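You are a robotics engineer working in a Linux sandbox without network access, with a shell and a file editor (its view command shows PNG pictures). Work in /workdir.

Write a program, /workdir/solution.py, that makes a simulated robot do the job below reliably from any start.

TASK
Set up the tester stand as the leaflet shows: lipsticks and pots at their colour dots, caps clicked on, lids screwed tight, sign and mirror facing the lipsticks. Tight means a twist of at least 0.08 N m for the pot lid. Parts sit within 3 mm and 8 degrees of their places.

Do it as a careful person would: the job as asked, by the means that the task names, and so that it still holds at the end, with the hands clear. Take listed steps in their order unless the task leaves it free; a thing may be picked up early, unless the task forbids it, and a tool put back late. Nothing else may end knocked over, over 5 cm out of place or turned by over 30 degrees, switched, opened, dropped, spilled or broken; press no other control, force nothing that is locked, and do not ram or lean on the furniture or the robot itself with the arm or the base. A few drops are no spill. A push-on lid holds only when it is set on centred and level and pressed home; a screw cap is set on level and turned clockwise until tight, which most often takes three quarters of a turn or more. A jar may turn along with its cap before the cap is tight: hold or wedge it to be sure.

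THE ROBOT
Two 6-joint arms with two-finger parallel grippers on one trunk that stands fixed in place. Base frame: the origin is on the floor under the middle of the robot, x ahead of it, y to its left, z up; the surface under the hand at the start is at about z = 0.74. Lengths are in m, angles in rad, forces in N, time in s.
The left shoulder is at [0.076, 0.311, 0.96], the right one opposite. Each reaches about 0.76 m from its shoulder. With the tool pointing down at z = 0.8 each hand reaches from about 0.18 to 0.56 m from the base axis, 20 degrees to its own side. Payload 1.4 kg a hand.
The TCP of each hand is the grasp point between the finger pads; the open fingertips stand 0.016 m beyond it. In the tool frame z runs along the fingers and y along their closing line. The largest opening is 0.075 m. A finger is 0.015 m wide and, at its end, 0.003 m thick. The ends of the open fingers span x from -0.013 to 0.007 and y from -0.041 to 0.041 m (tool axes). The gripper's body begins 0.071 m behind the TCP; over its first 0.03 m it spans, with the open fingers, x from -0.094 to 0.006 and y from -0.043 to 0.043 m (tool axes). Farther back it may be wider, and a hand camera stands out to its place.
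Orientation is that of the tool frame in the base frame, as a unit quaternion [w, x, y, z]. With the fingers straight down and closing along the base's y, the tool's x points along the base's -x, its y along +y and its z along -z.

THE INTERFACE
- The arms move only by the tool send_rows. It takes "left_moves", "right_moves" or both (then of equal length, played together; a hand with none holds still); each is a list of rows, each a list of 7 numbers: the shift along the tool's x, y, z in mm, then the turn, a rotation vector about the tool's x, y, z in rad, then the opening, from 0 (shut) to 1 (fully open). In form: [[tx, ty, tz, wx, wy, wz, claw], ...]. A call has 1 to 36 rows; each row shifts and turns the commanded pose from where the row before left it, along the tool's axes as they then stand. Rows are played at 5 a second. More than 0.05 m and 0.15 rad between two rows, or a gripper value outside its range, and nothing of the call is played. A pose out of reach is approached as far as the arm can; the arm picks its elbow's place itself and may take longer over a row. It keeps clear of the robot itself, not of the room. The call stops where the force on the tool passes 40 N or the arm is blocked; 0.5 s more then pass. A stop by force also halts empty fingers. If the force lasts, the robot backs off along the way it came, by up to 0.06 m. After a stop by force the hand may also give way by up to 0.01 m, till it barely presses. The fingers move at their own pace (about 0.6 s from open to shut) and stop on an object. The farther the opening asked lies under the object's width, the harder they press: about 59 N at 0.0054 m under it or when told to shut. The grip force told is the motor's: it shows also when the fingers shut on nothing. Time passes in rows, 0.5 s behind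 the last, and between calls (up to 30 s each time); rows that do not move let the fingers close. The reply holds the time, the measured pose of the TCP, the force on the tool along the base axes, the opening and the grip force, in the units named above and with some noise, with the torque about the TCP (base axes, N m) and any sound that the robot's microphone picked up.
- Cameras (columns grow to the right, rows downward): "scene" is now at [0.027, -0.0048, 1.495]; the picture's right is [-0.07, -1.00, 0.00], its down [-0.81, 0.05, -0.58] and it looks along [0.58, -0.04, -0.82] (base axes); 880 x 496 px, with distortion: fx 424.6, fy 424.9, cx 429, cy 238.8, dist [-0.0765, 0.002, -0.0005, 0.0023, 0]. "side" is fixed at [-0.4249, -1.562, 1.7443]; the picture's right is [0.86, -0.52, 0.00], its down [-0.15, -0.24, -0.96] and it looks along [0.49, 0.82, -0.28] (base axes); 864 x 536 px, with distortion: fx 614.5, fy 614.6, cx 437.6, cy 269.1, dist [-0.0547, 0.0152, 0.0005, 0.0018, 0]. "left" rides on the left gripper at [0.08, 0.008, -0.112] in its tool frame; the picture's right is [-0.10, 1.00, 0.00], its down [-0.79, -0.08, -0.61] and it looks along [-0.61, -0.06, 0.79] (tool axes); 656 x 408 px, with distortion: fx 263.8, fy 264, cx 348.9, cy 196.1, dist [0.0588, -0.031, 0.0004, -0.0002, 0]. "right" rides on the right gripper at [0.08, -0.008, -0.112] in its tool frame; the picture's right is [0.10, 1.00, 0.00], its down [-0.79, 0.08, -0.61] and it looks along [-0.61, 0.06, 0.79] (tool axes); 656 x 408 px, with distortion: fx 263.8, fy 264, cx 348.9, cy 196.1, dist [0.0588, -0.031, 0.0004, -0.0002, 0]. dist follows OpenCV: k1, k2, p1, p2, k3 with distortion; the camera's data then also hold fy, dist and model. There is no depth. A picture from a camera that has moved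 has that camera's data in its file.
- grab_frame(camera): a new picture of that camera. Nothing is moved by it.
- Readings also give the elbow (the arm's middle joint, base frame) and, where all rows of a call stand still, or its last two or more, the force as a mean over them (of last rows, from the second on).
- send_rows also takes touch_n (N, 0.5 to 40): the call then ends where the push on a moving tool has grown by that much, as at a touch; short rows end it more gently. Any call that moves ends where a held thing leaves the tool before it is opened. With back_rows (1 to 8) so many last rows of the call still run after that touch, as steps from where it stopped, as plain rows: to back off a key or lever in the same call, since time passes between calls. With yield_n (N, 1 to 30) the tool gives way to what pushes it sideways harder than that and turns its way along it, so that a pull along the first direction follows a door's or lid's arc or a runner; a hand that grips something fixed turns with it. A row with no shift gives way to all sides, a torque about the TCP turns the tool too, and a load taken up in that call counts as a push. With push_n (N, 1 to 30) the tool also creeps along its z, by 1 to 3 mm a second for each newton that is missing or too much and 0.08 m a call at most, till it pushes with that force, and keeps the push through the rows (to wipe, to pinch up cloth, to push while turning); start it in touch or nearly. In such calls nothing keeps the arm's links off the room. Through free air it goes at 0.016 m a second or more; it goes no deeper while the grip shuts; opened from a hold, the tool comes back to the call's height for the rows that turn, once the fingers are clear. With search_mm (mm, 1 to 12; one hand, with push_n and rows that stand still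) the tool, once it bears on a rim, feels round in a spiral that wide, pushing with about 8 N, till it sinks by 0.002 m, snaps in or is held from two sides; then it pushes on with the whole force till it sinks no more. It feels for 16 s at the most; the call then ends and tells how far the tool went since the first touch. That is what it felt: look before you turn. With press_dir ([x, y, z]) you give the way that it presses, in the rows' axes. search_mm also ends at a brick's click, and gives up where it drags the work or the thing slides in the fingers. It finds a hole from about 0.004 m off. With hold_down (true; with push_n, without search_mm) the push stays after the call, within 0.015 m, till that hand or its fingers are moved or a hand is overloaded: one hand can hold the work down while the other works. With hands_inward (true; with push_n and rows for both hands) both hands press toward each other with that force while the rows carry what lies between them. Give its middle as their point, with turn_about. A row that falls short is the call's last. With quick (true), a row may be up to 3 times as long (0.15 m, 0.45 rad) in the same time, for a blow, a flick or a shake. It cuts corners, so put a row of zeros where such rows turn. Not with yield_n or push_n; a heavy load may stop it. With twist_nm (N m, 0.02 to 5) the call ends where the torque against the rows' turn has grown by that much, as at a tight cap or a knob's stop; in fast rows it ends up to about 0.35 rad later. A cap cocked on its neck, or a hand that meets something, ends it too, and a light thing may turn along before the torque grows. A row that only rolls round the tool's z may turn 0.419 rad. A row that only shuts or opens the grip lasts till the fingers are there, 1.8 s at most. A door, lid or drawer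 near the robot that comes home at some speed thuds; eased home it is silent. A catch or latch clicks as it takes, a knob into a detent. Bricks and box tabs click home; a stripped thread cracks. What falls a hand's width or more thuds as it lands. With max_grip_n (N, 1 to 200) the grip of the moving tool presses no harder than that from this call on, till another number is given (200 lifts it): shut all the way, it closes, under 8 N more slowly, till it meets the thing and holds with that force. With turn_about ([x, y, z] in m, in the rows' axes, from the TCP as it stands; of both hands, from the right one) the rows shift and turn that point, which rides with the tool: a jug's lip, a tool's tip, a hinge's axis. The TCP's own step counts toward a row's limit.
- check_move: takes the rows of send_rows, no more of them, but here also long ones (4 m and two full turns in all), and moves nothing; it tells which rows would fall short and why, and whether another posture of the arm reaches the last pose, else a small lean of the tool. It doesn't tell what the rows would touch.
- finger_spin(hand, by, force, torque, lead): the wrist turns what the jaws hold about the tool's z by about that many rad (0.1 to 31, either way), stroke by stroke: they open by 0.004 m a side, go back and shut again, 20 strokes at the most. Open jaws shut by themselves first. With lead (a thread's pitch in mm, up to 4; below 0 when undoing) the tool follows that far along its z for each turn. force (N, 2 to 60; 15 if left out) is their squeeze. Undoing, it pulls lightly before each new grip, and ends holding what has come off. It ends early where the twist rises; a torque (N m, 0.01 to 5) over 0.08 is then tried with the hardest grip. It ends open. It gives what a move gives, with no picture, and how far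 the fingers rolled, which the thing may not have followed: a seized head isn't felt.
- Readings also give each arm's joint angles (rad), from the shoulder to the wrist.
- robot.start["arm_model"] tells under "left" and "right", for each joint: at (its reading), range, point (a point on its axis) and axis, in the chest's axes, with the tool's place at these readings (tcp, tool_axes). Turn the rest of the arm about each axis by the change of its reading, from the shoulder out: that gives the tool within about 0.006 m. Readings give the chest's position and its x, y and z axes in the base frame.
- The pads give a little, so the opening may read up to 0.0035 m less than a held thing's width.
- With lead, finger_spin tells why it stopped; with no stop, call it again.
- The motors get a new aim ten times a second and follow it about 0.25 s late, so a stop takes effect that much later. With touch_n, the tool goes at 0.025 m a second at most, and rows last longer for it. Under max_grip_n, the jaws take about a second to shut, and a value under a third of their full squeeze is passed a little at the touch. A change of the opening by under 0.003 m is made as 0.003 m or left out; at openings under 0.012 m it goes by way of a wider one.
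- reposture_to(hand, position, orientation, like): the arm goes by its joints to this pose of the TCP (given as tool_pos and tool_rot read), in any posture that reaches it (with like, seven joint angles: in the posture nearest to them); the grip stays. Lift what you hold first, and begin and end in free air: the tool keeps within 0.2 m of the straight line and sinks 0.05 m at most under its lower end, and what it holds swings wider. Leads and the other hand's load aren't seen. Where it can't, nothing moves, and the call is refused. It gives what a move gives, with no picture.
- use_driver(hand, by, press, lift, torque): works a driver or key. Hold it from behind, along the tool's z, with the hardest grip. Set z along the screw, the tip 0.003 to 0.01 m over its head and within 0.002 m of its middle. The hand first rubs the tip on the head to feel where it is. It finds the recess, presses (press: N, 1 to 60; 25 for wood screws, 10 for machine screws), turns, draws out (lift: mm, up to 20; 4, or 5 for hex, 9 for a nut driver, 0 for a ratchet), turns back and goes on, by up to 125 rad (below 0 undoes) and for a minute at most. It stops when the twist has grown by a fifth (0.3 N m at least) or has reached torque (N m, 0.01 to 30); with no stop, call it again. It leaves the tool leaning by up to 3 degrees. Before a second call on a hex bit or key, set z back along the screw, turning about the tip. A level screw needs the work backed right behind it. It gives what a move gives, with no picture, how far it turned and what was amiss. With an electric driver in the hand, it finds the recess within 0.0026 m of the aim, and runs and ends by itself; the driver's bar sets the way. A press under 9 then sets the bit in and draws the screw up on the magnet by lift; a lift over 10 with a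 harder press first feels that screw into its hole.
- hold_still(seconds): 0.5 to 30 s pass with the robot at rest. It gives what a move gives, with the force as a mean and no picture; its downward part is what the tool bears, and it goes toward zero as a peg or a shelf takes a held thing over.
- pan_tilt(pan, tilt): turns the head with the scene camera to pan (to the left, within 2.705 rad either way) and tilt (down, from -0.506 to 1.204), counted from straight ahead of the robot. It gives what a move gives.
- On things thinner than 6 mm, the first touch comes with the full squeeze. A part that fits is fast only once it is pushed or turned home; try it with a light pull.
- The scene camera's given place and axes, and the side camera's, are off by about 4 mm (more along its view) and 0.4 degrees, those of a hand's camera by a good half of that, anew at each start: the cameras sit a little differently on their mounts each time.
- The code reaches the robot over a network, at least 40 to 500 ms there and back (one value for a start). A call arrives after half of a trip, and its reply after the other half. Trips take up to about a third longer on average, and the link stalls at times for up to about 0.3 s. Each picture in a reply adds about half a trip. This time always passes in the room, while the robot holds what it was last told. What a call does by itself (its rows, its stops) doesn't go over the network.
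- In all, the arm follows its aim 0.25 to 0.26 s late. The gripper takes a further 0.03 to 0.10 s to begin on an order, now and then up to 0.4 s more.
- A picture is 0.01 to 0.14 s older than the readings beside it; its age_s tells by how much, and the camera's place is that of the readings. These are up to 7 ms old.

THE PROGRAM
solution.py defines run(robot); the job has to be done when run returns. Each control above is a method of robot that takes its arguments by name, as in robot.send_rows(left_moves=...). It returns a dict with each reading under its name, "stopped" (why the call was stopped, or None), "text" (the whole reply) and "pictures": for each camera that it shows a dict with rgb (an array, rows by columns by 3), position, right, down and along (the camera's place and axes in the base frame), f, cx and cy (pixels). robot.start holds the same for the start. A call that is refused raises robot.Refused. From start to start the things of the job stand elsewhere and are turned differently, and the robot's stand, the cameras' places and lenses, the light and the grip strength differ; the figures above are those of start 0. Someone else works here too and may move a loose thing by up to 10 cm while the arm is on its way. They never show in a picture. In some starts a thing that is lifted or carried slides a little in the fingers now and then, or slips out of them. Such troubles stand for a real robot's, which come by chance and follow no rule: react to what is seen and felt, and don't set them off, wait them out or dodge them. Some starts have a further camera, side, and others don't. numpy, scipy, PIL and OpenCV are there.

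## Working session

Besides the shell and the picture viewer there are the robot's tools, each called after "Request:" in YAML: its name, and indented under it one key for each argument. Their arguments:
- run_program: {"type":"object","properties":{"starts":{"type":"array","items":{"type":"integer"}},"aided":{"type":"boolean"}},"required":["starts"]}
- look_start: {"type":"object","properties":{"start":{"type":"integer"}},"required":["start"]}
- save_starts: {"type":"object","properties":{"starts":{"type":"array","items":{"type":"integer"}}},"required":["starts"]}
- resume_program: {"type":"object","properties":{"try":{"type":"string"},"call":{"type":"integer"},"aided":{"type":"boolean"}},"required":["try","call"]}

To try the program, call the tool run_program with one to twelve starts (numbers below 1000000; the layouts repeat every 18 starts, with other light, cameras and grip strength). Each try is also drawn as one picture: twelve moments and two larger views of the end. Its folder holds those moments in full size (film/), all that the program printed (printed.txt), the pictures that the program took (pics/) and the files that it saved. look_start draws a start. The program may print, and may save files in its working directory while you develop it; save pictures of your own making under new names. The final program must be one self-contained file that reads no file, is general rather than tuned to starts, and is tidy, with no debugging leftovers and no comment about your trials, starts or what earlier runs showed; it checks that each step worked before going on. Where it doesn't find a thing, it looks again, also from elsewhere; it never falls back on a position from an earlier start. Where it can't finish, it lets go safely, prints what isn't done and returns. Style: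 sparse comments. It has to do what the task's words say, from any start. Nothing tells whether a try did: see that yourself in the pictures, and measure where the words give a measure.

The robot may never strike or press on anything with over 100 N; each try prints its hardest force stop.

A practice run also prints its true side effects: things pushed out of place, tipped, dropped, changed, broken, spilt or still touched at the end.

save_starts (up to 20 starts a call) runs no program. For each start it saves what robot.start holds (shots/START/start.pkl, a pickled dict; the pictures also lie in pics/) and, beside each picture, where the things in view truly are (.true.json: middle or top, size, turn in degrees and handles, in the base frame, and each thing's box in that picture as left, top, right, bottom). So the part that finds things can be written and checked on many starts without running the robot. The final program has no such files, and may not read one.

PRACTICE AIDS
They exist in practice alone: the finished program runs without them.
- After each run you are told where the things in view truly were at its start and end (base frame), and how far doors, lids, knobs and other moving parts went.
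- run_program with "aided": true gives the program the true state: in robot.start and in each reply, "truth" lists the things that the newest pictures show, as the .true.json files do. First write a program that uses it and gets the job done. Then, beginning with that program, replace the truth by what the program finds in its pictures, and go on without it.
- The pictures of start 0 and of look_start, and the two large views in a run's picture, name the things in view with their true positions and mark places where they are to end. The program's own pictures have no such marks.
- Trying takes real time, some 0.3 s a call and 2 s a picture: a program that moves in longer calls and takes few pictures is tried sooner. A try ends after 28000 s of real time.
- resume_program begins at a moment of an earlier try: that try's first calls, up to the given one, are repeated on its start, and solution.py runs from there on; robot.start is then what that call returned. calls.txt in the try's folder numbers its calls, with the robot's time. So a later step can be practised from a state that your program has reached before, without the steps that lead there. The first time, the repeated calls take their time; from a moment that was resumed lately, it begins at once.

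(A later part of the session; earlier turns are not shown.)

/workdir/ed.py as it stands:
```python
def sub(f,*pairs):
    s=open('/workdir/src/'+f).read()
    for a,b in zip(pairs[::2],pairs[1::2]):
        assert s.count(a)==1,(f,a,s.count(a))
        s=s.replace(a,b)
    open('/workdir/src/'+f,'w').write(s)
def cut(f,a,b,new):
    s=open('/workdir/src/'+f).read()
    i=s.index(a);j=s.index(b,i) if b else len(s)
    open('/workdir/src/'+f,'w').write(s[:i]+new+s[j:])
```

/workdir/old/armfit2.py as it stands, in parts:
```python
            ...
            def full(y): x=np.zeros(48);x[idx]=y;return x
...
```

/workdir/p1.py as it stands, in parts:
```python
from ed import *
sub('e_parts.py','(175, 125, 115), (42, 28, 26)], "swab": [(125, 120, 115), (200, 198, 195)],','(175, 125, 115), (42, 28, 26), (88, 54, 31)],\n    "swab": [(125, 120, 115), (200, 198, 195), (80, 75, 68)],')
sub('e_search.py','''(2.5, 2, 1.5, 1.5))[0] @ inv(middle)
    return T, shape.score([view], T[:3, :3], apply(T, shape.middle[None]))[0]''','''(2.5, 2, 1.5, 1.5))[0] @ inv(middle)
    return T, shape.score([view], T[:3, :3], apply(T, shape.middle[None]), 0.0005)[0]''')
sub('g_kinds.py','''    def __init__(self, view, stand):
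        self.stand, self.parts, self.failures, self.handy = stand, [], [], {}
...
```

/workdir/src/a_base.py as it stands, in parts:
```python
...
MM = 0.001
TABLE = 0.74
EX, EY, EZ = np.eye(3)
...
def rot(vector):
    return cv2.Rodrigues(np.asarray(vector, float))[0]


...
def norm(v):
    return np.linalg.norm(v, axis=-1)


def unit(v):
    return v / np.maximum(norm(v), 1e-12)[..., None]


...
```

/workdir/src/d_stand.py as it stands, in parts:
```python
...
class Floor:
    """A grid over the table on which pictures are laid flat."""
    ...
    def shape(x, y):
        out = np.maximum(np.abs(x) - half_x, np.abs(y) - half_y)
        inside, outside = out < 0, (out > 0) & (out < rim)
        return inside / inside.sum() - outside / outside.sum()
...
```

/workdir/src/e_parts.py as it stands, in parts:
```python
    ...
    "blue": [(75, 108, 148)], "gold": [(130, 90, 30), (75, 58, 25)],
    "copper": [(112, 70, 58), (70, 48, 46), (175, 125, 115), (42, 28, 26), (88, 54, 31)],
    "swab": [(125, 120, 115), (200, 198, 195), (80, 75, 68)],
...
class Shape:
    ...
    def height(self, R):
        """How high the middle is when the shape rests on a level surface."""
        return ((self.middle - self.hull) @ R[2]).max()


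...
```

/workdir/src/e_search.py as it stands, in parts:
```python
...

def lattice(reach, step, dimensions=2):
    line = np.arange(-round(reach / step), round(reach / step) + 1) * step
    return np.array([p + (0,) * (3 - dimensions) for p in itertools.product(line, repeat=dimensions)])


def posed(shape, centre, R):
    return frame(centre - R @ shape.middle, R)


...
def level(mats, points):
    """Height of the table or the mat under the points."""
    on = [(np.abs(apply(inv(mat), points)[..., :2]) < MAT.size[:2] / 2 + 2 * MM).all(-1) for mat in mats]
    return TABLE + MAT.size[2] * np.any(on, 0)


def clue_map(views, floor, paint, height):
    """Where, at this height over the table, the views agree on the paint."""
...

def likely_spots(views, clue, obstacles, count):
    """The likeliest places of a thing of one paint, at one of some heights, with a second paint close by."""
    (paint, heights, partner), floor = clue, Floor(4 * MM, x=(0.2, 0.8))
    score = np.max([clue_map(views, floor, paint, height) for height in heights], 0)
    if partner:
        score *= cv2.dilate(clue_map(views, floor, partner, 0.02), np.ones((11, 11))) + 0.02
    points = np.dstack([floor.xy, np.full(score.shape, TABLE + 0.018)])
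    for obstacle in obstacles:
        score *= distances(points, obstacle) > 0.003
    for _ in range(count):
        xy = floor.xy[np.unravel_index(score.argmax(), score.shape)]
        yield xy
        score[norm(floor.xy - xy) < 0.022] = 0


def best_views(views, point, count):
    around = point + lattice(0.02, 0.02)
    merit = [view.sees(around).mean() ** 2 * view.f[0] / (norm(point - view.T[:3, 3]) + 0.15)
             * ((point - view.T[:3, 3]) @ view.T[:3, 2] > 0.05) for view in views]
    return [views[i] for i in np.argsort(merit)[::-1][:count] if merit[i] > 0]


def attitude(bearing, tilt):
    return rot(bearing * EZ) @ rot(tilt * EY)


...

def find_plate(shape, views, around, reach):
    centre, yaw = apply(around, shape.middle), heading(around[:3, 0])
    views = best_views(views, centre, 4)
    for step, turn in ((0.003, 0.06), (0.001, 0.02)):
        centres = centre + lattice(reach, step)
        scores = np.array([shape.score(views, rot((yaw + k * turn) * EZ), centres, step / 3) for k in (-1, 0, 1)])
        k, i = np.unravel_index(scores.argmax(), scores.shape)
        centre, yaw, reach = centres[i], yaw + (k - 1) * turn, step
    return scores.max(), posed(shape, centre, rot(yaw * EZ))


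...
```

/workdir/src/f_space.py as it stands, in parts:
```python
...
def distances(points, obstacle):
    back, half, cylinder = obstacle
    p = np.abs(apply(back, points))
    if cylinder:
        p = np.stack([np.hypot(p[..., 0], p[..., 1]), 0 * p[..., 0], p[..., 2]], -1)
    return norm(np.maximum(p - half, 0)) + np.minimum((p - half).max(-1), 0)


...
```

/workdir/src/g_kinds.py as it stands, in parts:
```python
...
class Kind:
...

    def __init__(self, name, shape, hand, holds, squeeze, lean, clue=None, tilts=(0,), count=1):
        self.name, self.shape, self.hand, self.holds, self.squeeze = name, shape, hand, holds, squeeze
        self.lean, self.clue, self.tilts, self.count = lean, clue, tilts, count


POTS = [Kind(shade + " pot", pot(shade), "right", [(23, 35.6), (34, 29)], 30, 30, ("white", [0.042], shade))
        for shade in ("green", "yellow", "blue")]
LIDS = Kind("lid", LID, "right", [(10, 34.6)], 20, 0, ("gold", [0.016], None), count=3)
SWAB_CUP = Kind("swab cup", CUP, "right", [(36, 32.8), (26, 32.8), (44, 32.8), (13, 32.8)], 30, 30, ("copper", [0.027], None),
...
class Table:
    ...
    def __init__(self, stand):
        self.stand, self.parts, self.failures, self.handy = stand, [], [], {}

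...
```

```bash
cd /workdir && cat ed.py && python - <<'E'
from ed import *
sub('e_parts.py','(42, 28, 26), (88, 54, 31)],','(42, 28, 26), (88, 54, 31), (138, 86, 58)],')
cut('e_search.py','def likely_spots','def best_views','''def likely_spots(views, clue, obstacles, count):
    """The likeliest places of a thing of one paint, at one of some heights, with a second paint close by."""
    (paint, heights, partner), floor = clue, Floor(4 * MM, x=(0.2, 0.8))
    score = np.array([clue_map(views, floor, paint, height) for height in heights])
    if partner:
        close = np.max([clue_map(views, floor, partner, height) for height in (0.02, *heights[2:])], 0)
        score *= cv2.dilate(close, np.ones((11, 11))) + 0.02
    points = np.dstack([floor.xy, np.full(score.shape[1:], TABLE + 0.018)])
    for obstacle in obstacles:
        score *= distances(points, obstacle) > 0.003
    for _ in range(count):
        k, i, j = np.unravel_index(score.argmax(), score.shape)
        yield np.r_[floor.xy[i, j], TABLE + heights[k]]
        score[:, norm(floor.xy - floor.xy[i, j]) < 0.022] = 0


''')
cut('e_search.py','def attitude','def find_plate','''def attitude(bearing, tilt, spin=0.0):
    return rot(bearing * EZ) @ rot(tilt * EY) @ rot(spin * EZ)


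def climb(shape, views, mats, centre, R, step, freedom):
    """Improves the place and the attitude of a thing; its score pays a toll for its freedom."""
    def best(R, reach):
        centres = centre + lattice(reach, step, 2 + (freedom == PERCHED))
        centres[:, 2] = np.maximum(centres[:, 2] * (freedom == PERCHED), level(mats, centre) + shape.height(R))
        scores = shape.score(views, R, centres, step / 2)
        return scores.max(), centres[scores.argmax()], R

    score, centre, R = best(R, 2 * step)
    turns = (not shape.round or abs(R[2, 2]) < 0.9999, freedom > RESTING, freedom == PERCHED, freedom == PERCHED and not shape.round)
    for k, sign in itertools.product(np.flatnonzero(turns), (-1, 1)):
        across = unit(np.cross(EZ, R[:, 2]) + 1e-6 * EY)
        axis = (EZ, across, np.cross(across, R[:, 2]), R[:, 2])[k]
        for _ in range(4):
            option = best(rot(sign * axis * step * 50) @ R, step)
            if option[0] < score + 0.002:
                break
            score, centre, R = option
    return score - 0.04 * freedom, centre, R, freedom


def search(shape, views, mats, centre, tilts, perched=False):
    """The score and the pose of the shape near the centre: on the table with one of the tilts, or perched in any way."""
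    views, options = best_views(views, centre, 5), []
    if not views:
        return 0.0, None
    for tilt in range(0, 181, 30) if perched else tilts:
        spins = [0] if shape.round else range(0, 90, 15) if tilt % 180 == 0 else (0, 30, 60) if perched else [0]
        for bearing, spin in itertools.product(range(0, 360, 30) if tilt % 180 else [0], spins):
            R = attitude(*np.radians((bearing, tilt, spin)))
            centres = centre + (lattice(0.015, 0.005, 3) if perched else lattice(0.02, 0.004 if tilt % 180 else 0.003))
            centres[:, 2] = np.maximum(centres[:, 2] * perched, level(mats, centres) + shape.height(R))
            scores = shape.score(views[:3], R, centres, 0.002)
            options.append((scores.max(), centres[scores.argmax()], R, PERCHED if perched else LEANING if tilt % 90 else RESTING))
    ranked = sorted(options[1:], key=lambda option: -option[0])
    options = [climb(shape, views, mats, centre, R, 0.002, freedom) for _, centre, R, freedom in options[:1] + ranked[:3 + 3 * perched]]
    _, centre, R, freedom = max(options, key=lambda option: option[0])
    score, centre, R, _ = climb(shape, views, mats, centre, R, 0.001, freedom)
    if isinstance(shape, Clear):
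        score *= min(max(view.f[0] / norm(centre - view.T[:3, 3]) for view in views) / 850, 1)
    return score, posed(shape, centre, R)


''')
sub('e_search.py','''def lattice(''','''RESTING, LEANING, PERCHED = range(3)


def lattice(''')
sub('g_kinds.py','''[(23, 35.6), (34, 29)], 30, 30, ("white", [0.042], shade))''','''[(23, 35.6), (12, 35.6), (34, 29)], 30, 30, (shade, [0.025], None), (0, 90, 180))''',
 '''[(10, 34.6)], 20, 0, ("gold", [0.016], None), count=3)''','''[(10, 34.6), (4, 34.6)], 20, 0, ("gold", [0.016], None), (0, 90), 3)''',
 '''clue=None, tilts=(0,), count=1''','''clue=None, tilts=None, count=1''',
 '''self.stand, self.parts, self.failures, self.handy = stand, [], [], {}''','''self.stand, self.parts, self.failures, self.handy, self.margin = stand, [], [], {}, 2 * MM''')
E
grep -n "upside\|lid" /dev/null; ls v | head -30
```

```text
def sub(f,*pairs):
    s=open('/workdir/src/'+f).read()
    for a,b in zip(pairs[::2],pairs[1::2]):
        assert s.count(a)==1,(f,a,s.count(a))
        s=s.replace(a,b)
    open('/workdir/src/'+f,'w').write(s)
def cut(f,a,b,new):
    s=open('/workdir/src/'+f).read()
    i=s.index(a);j=s.index(b,i) if b else len(s)
    open('/workdir/src/'+f,'w').write(s[:i]+new+s[j:])
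a.png
b.png
g0.png
g1.png
g2.png
g3.png
g4.png
items0.pkl
items1.pkl
items10.pkl
items11.pkl
items12.pkl
items13.pkl
items14.pkl
items15.pkl
items16.pkl
items17.pkl
items2.pkl
items3.pkl
items4.pkl
items5.pkl
items6.pkl
items7.pkl
items8.pkl
items9.pkl
lags.npy
table0.pkl
table1.pkl
table10.pkl
table11.pkl
```

```bash
cd /workdir && ls && wc -l src/* && cat src/a_base.py src/b_arm.py src/c_view.py
```

```text
all8.sh
build.sh
calX.npy
colours.pkl
dg.py
dims.py
drops.py
ed.py
exp
explib.py
fl.py
ins.py
jl.py
kin.py
lg.py
lib.py
mont.py
o1.pkl
o1.txt
o2.pkl
o2.txt
old
ov.py
p1.py
pics
plates.pkl
pv.py
recal.pkl
rp.py
rs.py
runs
shots
sightings.pkl
sl.py
slt.py
sm.py
solution.py
src
st.py
standfit.pkl
standfit.py
standfit2.pkl
start0
t.py
t10.py
t11.py
t12.py
t13.py
t2.py
t20.py
t21.py
t22.py
t23.py
t24.py
t25.py
t26.py
t27.py
t28.py
t29.py
t3.py
t30.py
t31.py
t4.py
t5.py
t6.py
t7.py
t8.py
t9.py
v
views.pkl
vis0.py
    92 src/a_base.py
   216 src/b_arm.py
   175 src/c_view.py
   157 src/d_stand.py
   220 src/e_parts.py
   181 src/e_search.py
    58 src/f_space.py
   201 src/g_kinds.py
   177 src/h_cell.py
   174 src/i_plan.py
    52 src/j_stand.py
   148 src/k_hand.py
   187 src/l_fit.py
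   205 src/m_job.py
   115 src/z_dev.py
  2358 total
"""Sets up the tester stand: pots and lids, swab cup, lipsticks and caps, mirror and sign."""
import contextlib
import copy
import functools
import itertools

import cv2
import numpy as np
from scipy.optimize import least_squares
from scipy.spatial import ConvexHull
from scipy.spatial.transform import Rotation

cv2.setNumThreads(1)

MM = 0.001
TABLE = 0.74
EX, EY, EZ = np.eye(3)


class Setback(Exception):
    """A step did not work and can be tried again."""


# ---------------------------------------------------------------- geometry

def rot(vector):
    return cv2.Rodrigues(np.asarray(vector, float))[0]


def rotvec(R):
    return Rotation.from_matrix(R).as_rotvec()


def frame(p=(0, 0, 0), R=np.eye(3)):
    T = np.eye(4)
    T[:3, :3], T[:3, 3] = R, p
    return T


def twist(x):
    return frame(x[:3], rot(x[3:]))


def untwist(T):
    return np.r_[T[:3, 3], rotvec(T[:3, :3])]


def inv(T):
    return frame(-T[:3, 3] @ T[:3, :3], T[:3, :3].T)


def apply(T, points):
    return points @ T[:3, :3].T + T[:3, 3]


def shifted(T, by):
    return frame(T[:3, 3] + by, T[:3, :3])


def upright(x, y, z, yaw=0.0):
    return frame((x, y, z), rot(yaw * EZ))


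def heading(v):
    return np.arctan2(v[1], v[0])


def wrap(angle, period=2 * np.pi):
    return (angle + period / 2) % period - period / 2


def norm(v):
    return np.linalg.norm(v, axis=-1)


def unit(v):
    return v / np.maximum(norm(v), 1e-12)[..., None]


def pointing(azimuth, tilt, roll=0.0):
    """Tool axes with the fingers leaning from straight down toward the azimuth."""
    return rot(azimuth * EZ) @ rot((np.pi - tilt) * EY) @ rot(roll * EZ)


def gauss_newton(residual, x, steps):
    for _ in range(steps):
        r = residual(x)
        J = np.stack([(residual(x + 1e-6 * e) - r) / 1e-6 for e in np.eye(len(x))], 1)
        x = x - np.linalg.lstsq(J, r, rcond=None)[0]
    return x, J


# ---------------------------------------------------------------- arms

UPPER, FORE, ELBOW = 0.264, np.hypot(0.245, 0.06), np.arctan2(0.06, 0.245)
WRIST_TO_TCP = frame((0.1663, 0, -0.044), rot(np.pi / 2 * EY))
Q_LOW = np.array([-2.2, -1.48, 0.56, -1.49, 0.09, -2.0])
Q_HIGH = np.array([2.2, 2.0, 2.98, 1.49, 3.05, 2.0])
Q_MIDDLE = np.array([0.3, 0.65, 1.4, 0.9, 1.57, 0])
LAG = np.array([[-5.5, -26, -20, -17, -14, -14], [5.5, 20, 12, 17, 14, 14]]) * 1e-3
STIFFNESS = np.array([90, 90, 90, 10, 10, 10])
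BACKLASH = np.array([3.5, 1.1, 0.3, 0.6, 1.9, 1.3]) * 1e-3
# joint offsets, joint gains, shift of the tool, lean of the shoulder, shift and turn of the camera
CALIBRATION_MEAN = np.array([0, 10, -10, 8, 0, 0, 0, 6, -1, -7, -1, 3, 2, 0, 0, 2, -15, 0, 0, 0, -2, 2, 1]) * 1e-3
CALIBRATION_SIGMA = np.array([12, 10, 18, 48, 32, 36, 4, 6, 5, 4, 5, 3, 6, 6, 2, 7, 7, 2, 3, 3, 4, 4, 4]) * 1e-3
OPEN = 0.075
FAST, SLOW, CREEP = 0.036, 0.012, 0.004


def forward(side, q):
    T = frame((0.06, -0.3 * side, 0.96), rot(side * q[0] * EZ)) @ frame(0.02 * EX, rot(q[1] * EY))
    T = T @ frame(UPPER * EZ, rot((q[2] - np.pi / 2) * EY)) @ frame((0.245, 0, 0.06), rot(q[3] * EY))
    return T @ frame(0.074 * EX, rot(side * (np.pi / 2 - q[4]) * EZ) @ rot(side * q[5] * EX)) @ WRIST_TO_TCP


def backward(side, T):
    wrist = T @ inv(WRIST_TO_TCP)
    w = wrist[:3, 3] - (0.06, -0.3 * side, 0.96)
    azimuth = heading(w)
    R = rot(-azimuth * EZ) @ wrist[:3, :3]
    pitch, yaw = np.arctan2(-R[2, 0], R[0, 0]), np.arcsin(np.clip(R[1, 0], -1, 1))
    roll = np.arctan2(-R[1, 2], R[1, 1])
    x, z = np.hypot(w[0], w[1]) - 0.02 - 0.074 * np.cos(pitch), w[2] + 0.074 * np.sin(pitch)
    d = np.hypot(x, z)
    if not 0.08 < d < UPPER + FORE:
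        return None
    shoulder = np.arctan2(x, z) - np.arccos((UPPER ** 2 + d * d - FORE ** 2) / (2 * UPPER * d))
    elbow = np.pi + ELBOW - np.arccos((UPPER ** 2 + FORE ** 2 - d * d) / (2 * UPPER * FORE))
    return np.array([side * azimuth, shoulder, elbow, pitch - shoulder - elbow + np.pi / 2,
                     np.pi / 2 - side * yaw, side * roll])


class Arm:
    """Joint-wise control that takes out the joints' friction, on a model calibrated by the hand camera."""

    def __init__(self, robot, name):
        self.robot, self.name = robot, name
        self.side = s = -1 if name == "left" else 1
        self.base = np.array([0.06, -0.3 * s, 0])
        axes = np.array([[0.0973 * s, 0.9953, 0], [-0.7869, 0.0769 * s, -0.6123], [-0.6094, 0.0596 * s, 0.7907]])
        self.nominal_mount = frame((0.08, -0.008 * s, -0.112), rot(rotvec(axes.T)))
        self.tune(CALIBRATION_MEAN)
        self.lag, self.snaps = LAG.copy(), 0
        self.read(robot.start)
        self.command, self.aim, self.opening = self.q, forward(s, self.q), self.width
        self.held, self.calls = None, 0

    def read(self, reply):
        self.reply = reply
        self.snaps += "heard: snap" in reply["text"]
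        self.width = reply[self.name + "_gripper_width"]
        self.force = np.array(reply[self.name + "_force"])
        q, p = np.delete(reply[self.name + "_joint angles"], 2), reply[self.name + "_tool_pos"]
        self.q = gauss_newton(lambda y: np.r_[(forward(self.side, y)[:3, 3] - p) * 4, y - q], q, 1)[0]

    def drag(self):
        return np.tanh((self.command - self.q) / 0.005)

    def tune(self, x):
        lean, middle = frame(R=rot(np.r_[x[15:17], 0])), forward(self.side, Q_MIDDLE)[:3, 3]
        self.shoulder = shifted(lean, middle + x[12:15] - apply(lean, forward(self.side, Q_MIDDLE + x[:6])[:3, 3]))
        self.x, self.mount = x, self.nominal_mount @ twist(x[17:])

    def model(self, q, drag):
        return self.shoulder @ forward(self.side, q + self.x[:6] + self.x[6:12] * (q - Q_MIDDLE) - BACKLASH * drag)

    def pose(self):
        return self.model(self.q, self.drag())

    def joints(self, T, overroll=0.0):
        """The readings at which the tool truly has this pose, or None if it is out of reach."""
        q = backward(self.side, inv(self.shoulder) @ T)
        if q is None:
            return None
        q = (q - self.x[:6] + self.x[6:12] * Q_MIDDLE) / (1 + self.x[6:12])
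        within = np.clip(q, Q_LOW, Q_HIGH)
        return within if (within == q)[:5].all() and abs(within - q)[5] <= overroll else None

    def room(self, q):
        """How far the hand is from the robot's own body, as the robot reckons it."""
        T = forward(self.side, q)
        if T[0, 3] > 0.4:
            return 0.05
        points = np.vstack([apply(T, hand_points(0.03)), apply(forward(self.side, np.r_[q[:5], 0]), WRIST_POINTS)])
        return clearance(points, [ROBOT_PLATE, solid(frame(self.base + (-0.04, 0, 0.9)), (0.16, 0.1, 0.35))], 0.05)

    def nearest(self, T):
        """Joints that bring the TCP to its place in T with the least outward lean, or else as near as can be."""
        axis = unit(np.cross(T[:3, 3] - self.base, EZ))
        for lean in np.arange(0, 0.9, 0.015):
            q = self.joints(frame(T[:3, 3], rot(axis * lean) @ T[:3, :3]), 0.2)
            if q is not None:
                return q
        print("NOTE out of reach")
        return least_squares(lambda y: untwist(inv(T) @ self.model(y, 0)) * (1, 1, 1, 0.05, 0.05, 0.05),
                             np.clip(self.q, Q_LOW, Q_HIGH), bounds=(Q_LOW, Q_HIGH), max_nfev=30).x

    def send(self, commands, **options):
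        """Plays one row for each joint command."""
        for first in range(0, len(commands), 36):
            chunk = commands[first:first + 36]
            rows = []
            for q in chunk:
                row = np.round(untwist(inv(self.aim) @ forward(self.side, q)), 4)
                self.aim = self.aim @ twist(row)
                rows.append([*np.round(row * (1e3, 1e3, 1e3, 1, 1, 1), 4).tolist(), min(self.opening / OPEN, 1.0)])
            try:
                reply = self.robot.send_rows(**{self.name + "_moves": rows}, **options)
            except self.robot.Refused as refusal:
                self.anchor()
                return str(refusal)
            self.command, self.calls = chunk[-1], self.calls + 1
            self.read(reply)
            if reply["stopped"] or "out of reach" in reply["text"]:
                self.anchor()
                return reply["stopped"] or "the arm fell short"
        return None

    def anchor(self):
        """Makes the command known again after the robot has changed it by itself."""
        self.command = np.clip(self.q, Q_LOW - 0.2 * np.eye(6)[2], Q_HIGH)
        self.aim, self.calls = forward(self.side, self.command), 0
        with contextlib.suppress(self.robot.Refused):
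            self.read(self.robot.reposture_to(
                hand=self.name, position=self.aim[:3, 3].tolist(), like=np.insert(self.command, 2, 0).tolist(),
                orientation=np.roll(Rotation.from_matrix(self.aim[:3, :3]).as_quat(), 1).tolist()))

    def between(self, a, b, step, ease):
        A, B = forward(self.side, a), forward(self.side, b)
        rows = max(norm(B[:3, 3] - A[:3, 3]) / step, norm(rotvec(A[:3, :3].T @ B[:3, :3])) / min(0.12, step * 8),
                   np.abs(b - a).max() / min(0.16, step * 8), 1e-3)
        at = np.linspace(0, 1, int(np.ceil(rows)) + 1)[1:]
        if ease:
            at = np.r_[at[:-1], 1 - at[0] * np.array([0.45, 0.15, 0.03, 0] if step == FAST else [0.3, 0])]
        return [a + (b - a) * t for t in at]

    def load(self, q):
        """How much more than usual each joint's friction is; the shoulder's grows with the reach."""
        return 1 + 2.3 * (norm((forward(self.side, q) @ inv(WRIST_TO_TCP))[:2, 3] - self.base[:2]) - 0.35) * np.eye(6)[1]

    def drive(self, path, step, learn=False, **options):
        """Goes through joint targets; each joint is commanded ahead by what its friction takes, which can be
        learned from a slow move through free air."""
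        commands, run = [self.command], np.zeros(6)
        last, lead = self.q, self.command - self.q
        for i, q in enumerate(path):
            ahead = np.where(np.abs(q - last) > 1e-4, np.where(q > last, self.lag[1], self.lag[0]) * self.load(q), lead)
            if step < FAST and np.abs(ahead - lead).max() > 0.01:
                commands += self.between(commands[-1], last + ahead, 0.03, False)
            commands += self.between(commands[-1], q + ahead, step, i == len(path) - 1 and step > CREEP)
            run = np.where(run * (q - last) < 0, 0, run) + q - last
            last, lead = q, ahead
        stopped = self.send(commands[1:], **options)
        if learn and not stopped:
            change = np.clip((self.command - self.q) / self.load(self.q) - self.lag, -0.008, 0.008)
            self.lag = np.clip(self.lag + 0.35 * np.array([run < -0.006, run > 0.006]) * change, LAG - 0.7 * LAG[1], LAG + 0.7 * LAG[1])
        return stopped

    def move(self, poses, step=FAST, **options):
        stopped = self.drive([self.nearest(T) for T in poses], step, **options)
        if stopped:
            raise Setback("the arm was stopped: " + stopped)

    def line(self, T, step=SLOW, **options):
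        """Goes straight to T; joints that would hardly move are left alone."""
        start = self.pose()
        d = untwist(inv(start) @ T)
        count = int(norm(d[:3]) / 0.03 + norm(d[3:]) / 0.3) + 1
        path = np.array([self.nearest(start @ twist(d * i / count)) for i in range(1, count + 1)])
        path = np.where(np.ptp(path, axis=0) < 0.006, path[-1], path)
        change = path - (self.q - BACKLASH * self.drag())
        change[:, np.abs(change).max(0) < (0.002, 0.002, 0.002, 0.002, 0.002, 0.008)] = 0
        return self.drive(self.q + change, step, **options)

    def wrist_step(self, shift):
        """The turn of the wrist that moves the held part's foot sideways by this much."""
        ways = np.eye(6)[3:5]
        J = np.stack([((self.model(self.q + 1e-4 * way, 0) - self.model(self.q, 0)) @ self.hold)[:2, 3] / 1e-4 for way in ways], 1)
        return np.linalg.solve(J, shift[:2]) @ ways

    def push(self, force):
        """Bears on what the tool touches with this force, without the soft wrist giving way."""
        J = np.stack([(self.model(self.q + 1e-4 * way, 0) - self.model(self.q, 0))[:3, 3] / 1e-4 for way in np.eye(6)])
        give = J @ force / STIFFNESS
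        return self.send(self.between(self.command, self.q + give + np.clip(give, *self.lag), SLOW, True))

    def relax(self):
        self.send(self.between(self.command, self.q + np.clip(self.command - self.q, *self.lag / 2), 0.02, False))

    def grip(self, opening, force=200, rows=1):
        self.opening = opening
        self.send([self.command] * rows, max_grip_n=force)
        return self.width

    def look(self):
        for _ in range(3):
            view = View(self.robot.grab_frame(camera=self.name)["pictures"][self.name])
            if norm(untwist(inv(view.T) @ forward(self.side, self.q) @ self.nominal_mount)[3:]) < 0.009:
                break
            print("moving")
            self.send([self.command])
        view.q, view.drag, view.width = self.q, self.drag(), self.width
        view.tool = self.pose()
        view.T = view.tool @ self.mount
        view.hide_fingers()
        return view


# ---------------------------------------------------------------- pictures

# along the finger: z, x of its slanted back, its thickness
FINGER = np.array([[16, -4, 3], [3, -14, 4.5], [-12, -25, 7], [-34, -44, 14], [-47, -66, 18], [-56, -94, 21],
                   [-71, -94, 22]]) * MM
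FINGER_FRONT = 6 * MM
WOOD = np.array([180, 160, 128])


def sample(image, uv):
    flat = uv.reshape(-1, uv.shape[-2], 2).astype(np.float32)
    values = cv2.remap(image, flat, None, cv2.INTER_LINEAR, borderMode=cv2.BORDER_REPLICATE)
    return values.reshape(uv.shape[:-1] + image.shape[2:])


def balanced(rgb):
    """The picture with its colours scaled so that the table top looks like WOOD."""
    pixels = rgb[::4, ::4].reshape(-1, 3) + 1.0
    green, blue = pixels[:, 1] / pixels[:, 0], pixels[:, 2] / pixels[:, 0]
    wood = pixels[(np.abs(green - 0.84) < 0.1) & (np.abs(blue - 0.6) < 0.13) & (pixels[:, 0] > 60)]
    if len(wood) < 200:
        return rgb
    bright = wood[wood[:, 0] >= np.median(wood[:, 0])]
    return np.clip(rgb * (WOOD / np.median(bright, 0)).astype(np.float32) + 0.5, 0, 255).astype(np.uint8)


class View:
    """A picture with the pose T of its camera (x right, y down, z ahead)."""

    def __init__(self, picture):
        axes = np.array([picture["right"], picture["down"], picture["along"]]).T
        self.T = frame(picture["position"], rot(rotvec(axes)))
        self.f = np.array([picture["f"], picture.get("fy", picture["f"])])
        self.c = np.array([picture["cx"], picture["cy"]])
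        self.dist = picture.get("dist", [0] * 5)
        self.rgb = balanced(picture["rgb"])
        self.free = np.zeros(self.rgb.shape[:2], np.uint8)
        self.free[3:-3, 3:-3] = 1

    def project(self, points):
        Q = (points - self.T[:3, 3]) @ self.T[:3, :3]
        depth = np.maximum(Q[..., 2], 0.01)
        x, y = Q[..., 0] / depth, Q[..., 1] / depth
        k1, k2, p1, p2 = self.dist[:4]
        r = np.minimum(x * x + y * y, 2.6)
        gain = 1 + k1 * r + k2 * r * r + 2 * (p1 * y + p2 * x)
        return np.stack([x * gain + p2 * r, y * gain + p1 * r], -1) * self.f + self.c

    def sees(self, points):
        return sample(self.free, self.project(points)) > 0

    def hide(self, points, margin=3):
        hull = cv2.convexHull(np.clip(self.project(points), -3000, 3000).astype(np.int32))
        cv2.fillConvexPoly(self.free, hull, 0)
        cv2.polylines(self.free, [hull], True, 0, 2 * margin)

    def copy(self):
        view = copy.copy(self)
        view.free = self.free.copy()
        return view

    def hide_fingers(self):
        for side in (-1, 1):
            for pair in zip(FINGER, FINGER[1:]):
                self.hide(apply(self.tool, np.array([[x, side * (self.width / 2 + y), z] for z, back, thick in pair
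                                                     for x in (FINGER_FRONT, back) for y in (0, thick)])), 5)
        body = itertools.product((-0.094, 0.008), (-0.05, 0.05), (-0.06, -0.1))
        self.hide(apply(self.tool, np.array(list(body))))


@functools.lru_cache(6)
def smoothed(view):
    return cv2.GaussianBlur(view.rgb.astype(np.float32), (0, 0), 0.6)


def straight_edge(a, b, bright, count):
    """Rows of point, tangent and the way to the brighter side."""
    a, b = np.array(a) * MM, np.array(b) * MM
    along = np.linspace(0.1, 0.9, count) if count < 8 else np.linspace(0.04, 0.96, count)
    return np.c_[a + along[:, None] * (b - a), np.tile(np.r_[unit(b - a), bright], (count, 1))]


def round_edge(centre, radius, bright, count):
    a = (np.arange(count) + 0.5) * 2 * np.pi / count
    out = np.c_[np.cos(a), np.sin(a), 0 * a]
    return np.c_[(out * radius + centre) * MM, np.cross(EZ, out), out * bright]


def box_edge(x0, x1, y0, y1, z, bright, nx, ny):
    return np.vstack([straight_edge((x0, y0, z), (x1, y0, z), -bright * EY, nx),
                      straight_edge((x0, y1, z), (x1, y1, z), bright * EY, nx),
                      straight_edge((x0, y0, z), (x0, y1, z), -bright * EX, ny),
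                      straight_edge((x1, y0, z), (x1, y1, z), bright * EX, ny)])


def behind_boxes(points, eye, boxes):
    d = eye - points
    d = np.where(np.abs(d) < 1e-9, 1e-9, d)[:, None]
    t0, t1 = (boxes[:, 0] + 2e-4 - points[:, None]) / d, (boxes[:, 1] - 2e-4 - points[:, None]) / d
    enter, leave = np.minimum(t0, t1).max(2), np.maximum(t0, t1).min(2)
    return ((enter < leave) & (leave > 0) & (enter < 1)).any(1)


def image_edges(view, edges, T):
    uv = view.project(apply(T, edges[:, :3]))
    tangent = unit(view.project(apply(T, edges[:, :3] + 1e-4 * edges[:, 3:6])) - uv)
    normal = tangent[:, ::-1] * (1, -1)
    bright = view.project(apply(T, edges[:, :3] + 1e-4 * edges[:, 6:9])) - uv
    return uv, normal * np.sign((bright * normal).sum(1))[:, None]


def nearest_peak(strength, offsets, reach):
    """For each profile of edge strengths, the offset and height of the peak that is strong and near."""
    inner = strength[:, 1:-1]
    peaks = (inner >= strength[:, 2:]) & (inner >= strength[:, :-2])
    merit = np.where(peaks, np.sqrt(np.maximum(inner, 0)) * np.exp(-0.5 * (offsets[1:-1] / reach) ** 2), 0)
    i, rows = merit.argmax(1) + 1, np.arange(len(merit))
    a, b, c = strength[rows, i - 1], strength[rows, i], strength[rows, i + 1]
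    fraction = 0.5 * (a - c) / np.minimum(a - 2 * b + c, -1e-6)
    return offsets[i] + fraction * (offsets[1] - offsets[0]), np.where(merit.max(1) > 0, b, 0)


def edge_misses(view, edges, T, reach):
    """For each edge, how far off it lies in the picture, how strong it is, and how it moves with T."""
    uv, normal = image_edges(view, edges, T)
    offsets = np.arange(-reach - 1, reach + 1.01, 0.5)
    line = uv[:, None] + offsets[:, None] * normal[:, None]
    profile = sample(smoothed(view), line)
    rise = profile[:, 2:] - profile[:, :-2]
    strength = rise.mean(2)
    if edges.shape[1] > 9:
        paints, gap = edges[:, 9:].astype(int), 1.3 * normal[:, None]
        inside, outside = (likeness(paints, sample(view.rgb, line[:, 1:-1] + way)) for way in (gap, -gap))
        strength = (norm(rise) / 1.7 - 1.5) * np.clip(0.25 + inside - outside, 0, 1)
    miss, height = nearest_peak(strength, offsets[1:-1], reach)
    return np.c_[miss, height, np.stack([((view.project(apply(T @ twist(1e-5 * e), edges[:, :3])) - uv) * normal).sum(1)
                                         for e in np.eye(6)], 1) / 1e-5]


def firmness(sigma):
    return np.diag(np.asarray(sigma) ** -2.0)


def fit_edges(sights, T, prior, stiffness, reaches):
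    """Fits a pose to pairs of view and edges; returns it, its information matrix and the share of edges found."""
    for reach in reaches:
        rows = np.vstack([edge_misses(view, edges, T, reach) for view, edges in sights])
        miss, height, J = rows[:, 0], rows[:, 1], rows[:, 2:]
        away, step = untwist(inv(prior) @ T), np.zeros(6)
        for _ in range(5):
            weight = np.clip((height - 1.5) / 10, 0, 1) / (1 + (4 * (miss - J @ step) / reach) ** 2) ** 2
            H = J.T @ (J * weight[:, None])
            step = np.linalg.solve(H + stiffness, J.T @ (weight * miss) - stiffness @ away)
        T = T @ twist(step)
    return T, H, np.mean((np.abs(miss) < 0.7) & (height > 2.5))


def slide_edges(view, edges, poses, reach):
    """Of the poses, the one whose edges match best after a shift in the picture; and that shift."""
    smooth = cv2.GaussianBlur(np.log(smoothed(view).mean(2) + 20), (0, 0), 1.3)
    gradient = np.dstack([cv2.Sobel(smooth, cv2.CV_32F, 1, 0), cv2.Sobel(smooth, cv2.CV_32F, 0, 1)])
    gradient *= (view.free / (norm(gradient) + 0.25))[..., None]
    gx, gy = np.pad(gradient.transpose(2, 0, 1), ((0, 0), (reach, reach), (reach, reach)))
    size, best = 2 * reach + 1, (-np.inf,)
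    for T in poses:
        uv, normal = image_edges(view, edges, T)
        inside = (uv > 0).all(1) & (uv < np.array(view.free.shape[::-1]) - 1).all(1)
        score = np.zeros((size, size), np.float32)
        for (u, v), (a, b) in zip(uv[inside].round().astype(int), normal[inside].tolist()):
            score += a * gx[v:v + size, u:u + size] + b * gy[v:v + size, u:u + size]
        if score.max() > best[0]:
            best = score.max(), T, np.array(np.unravel_index(score.argmax(), score.shape))[::-1] - reach
    return best[1:]
```

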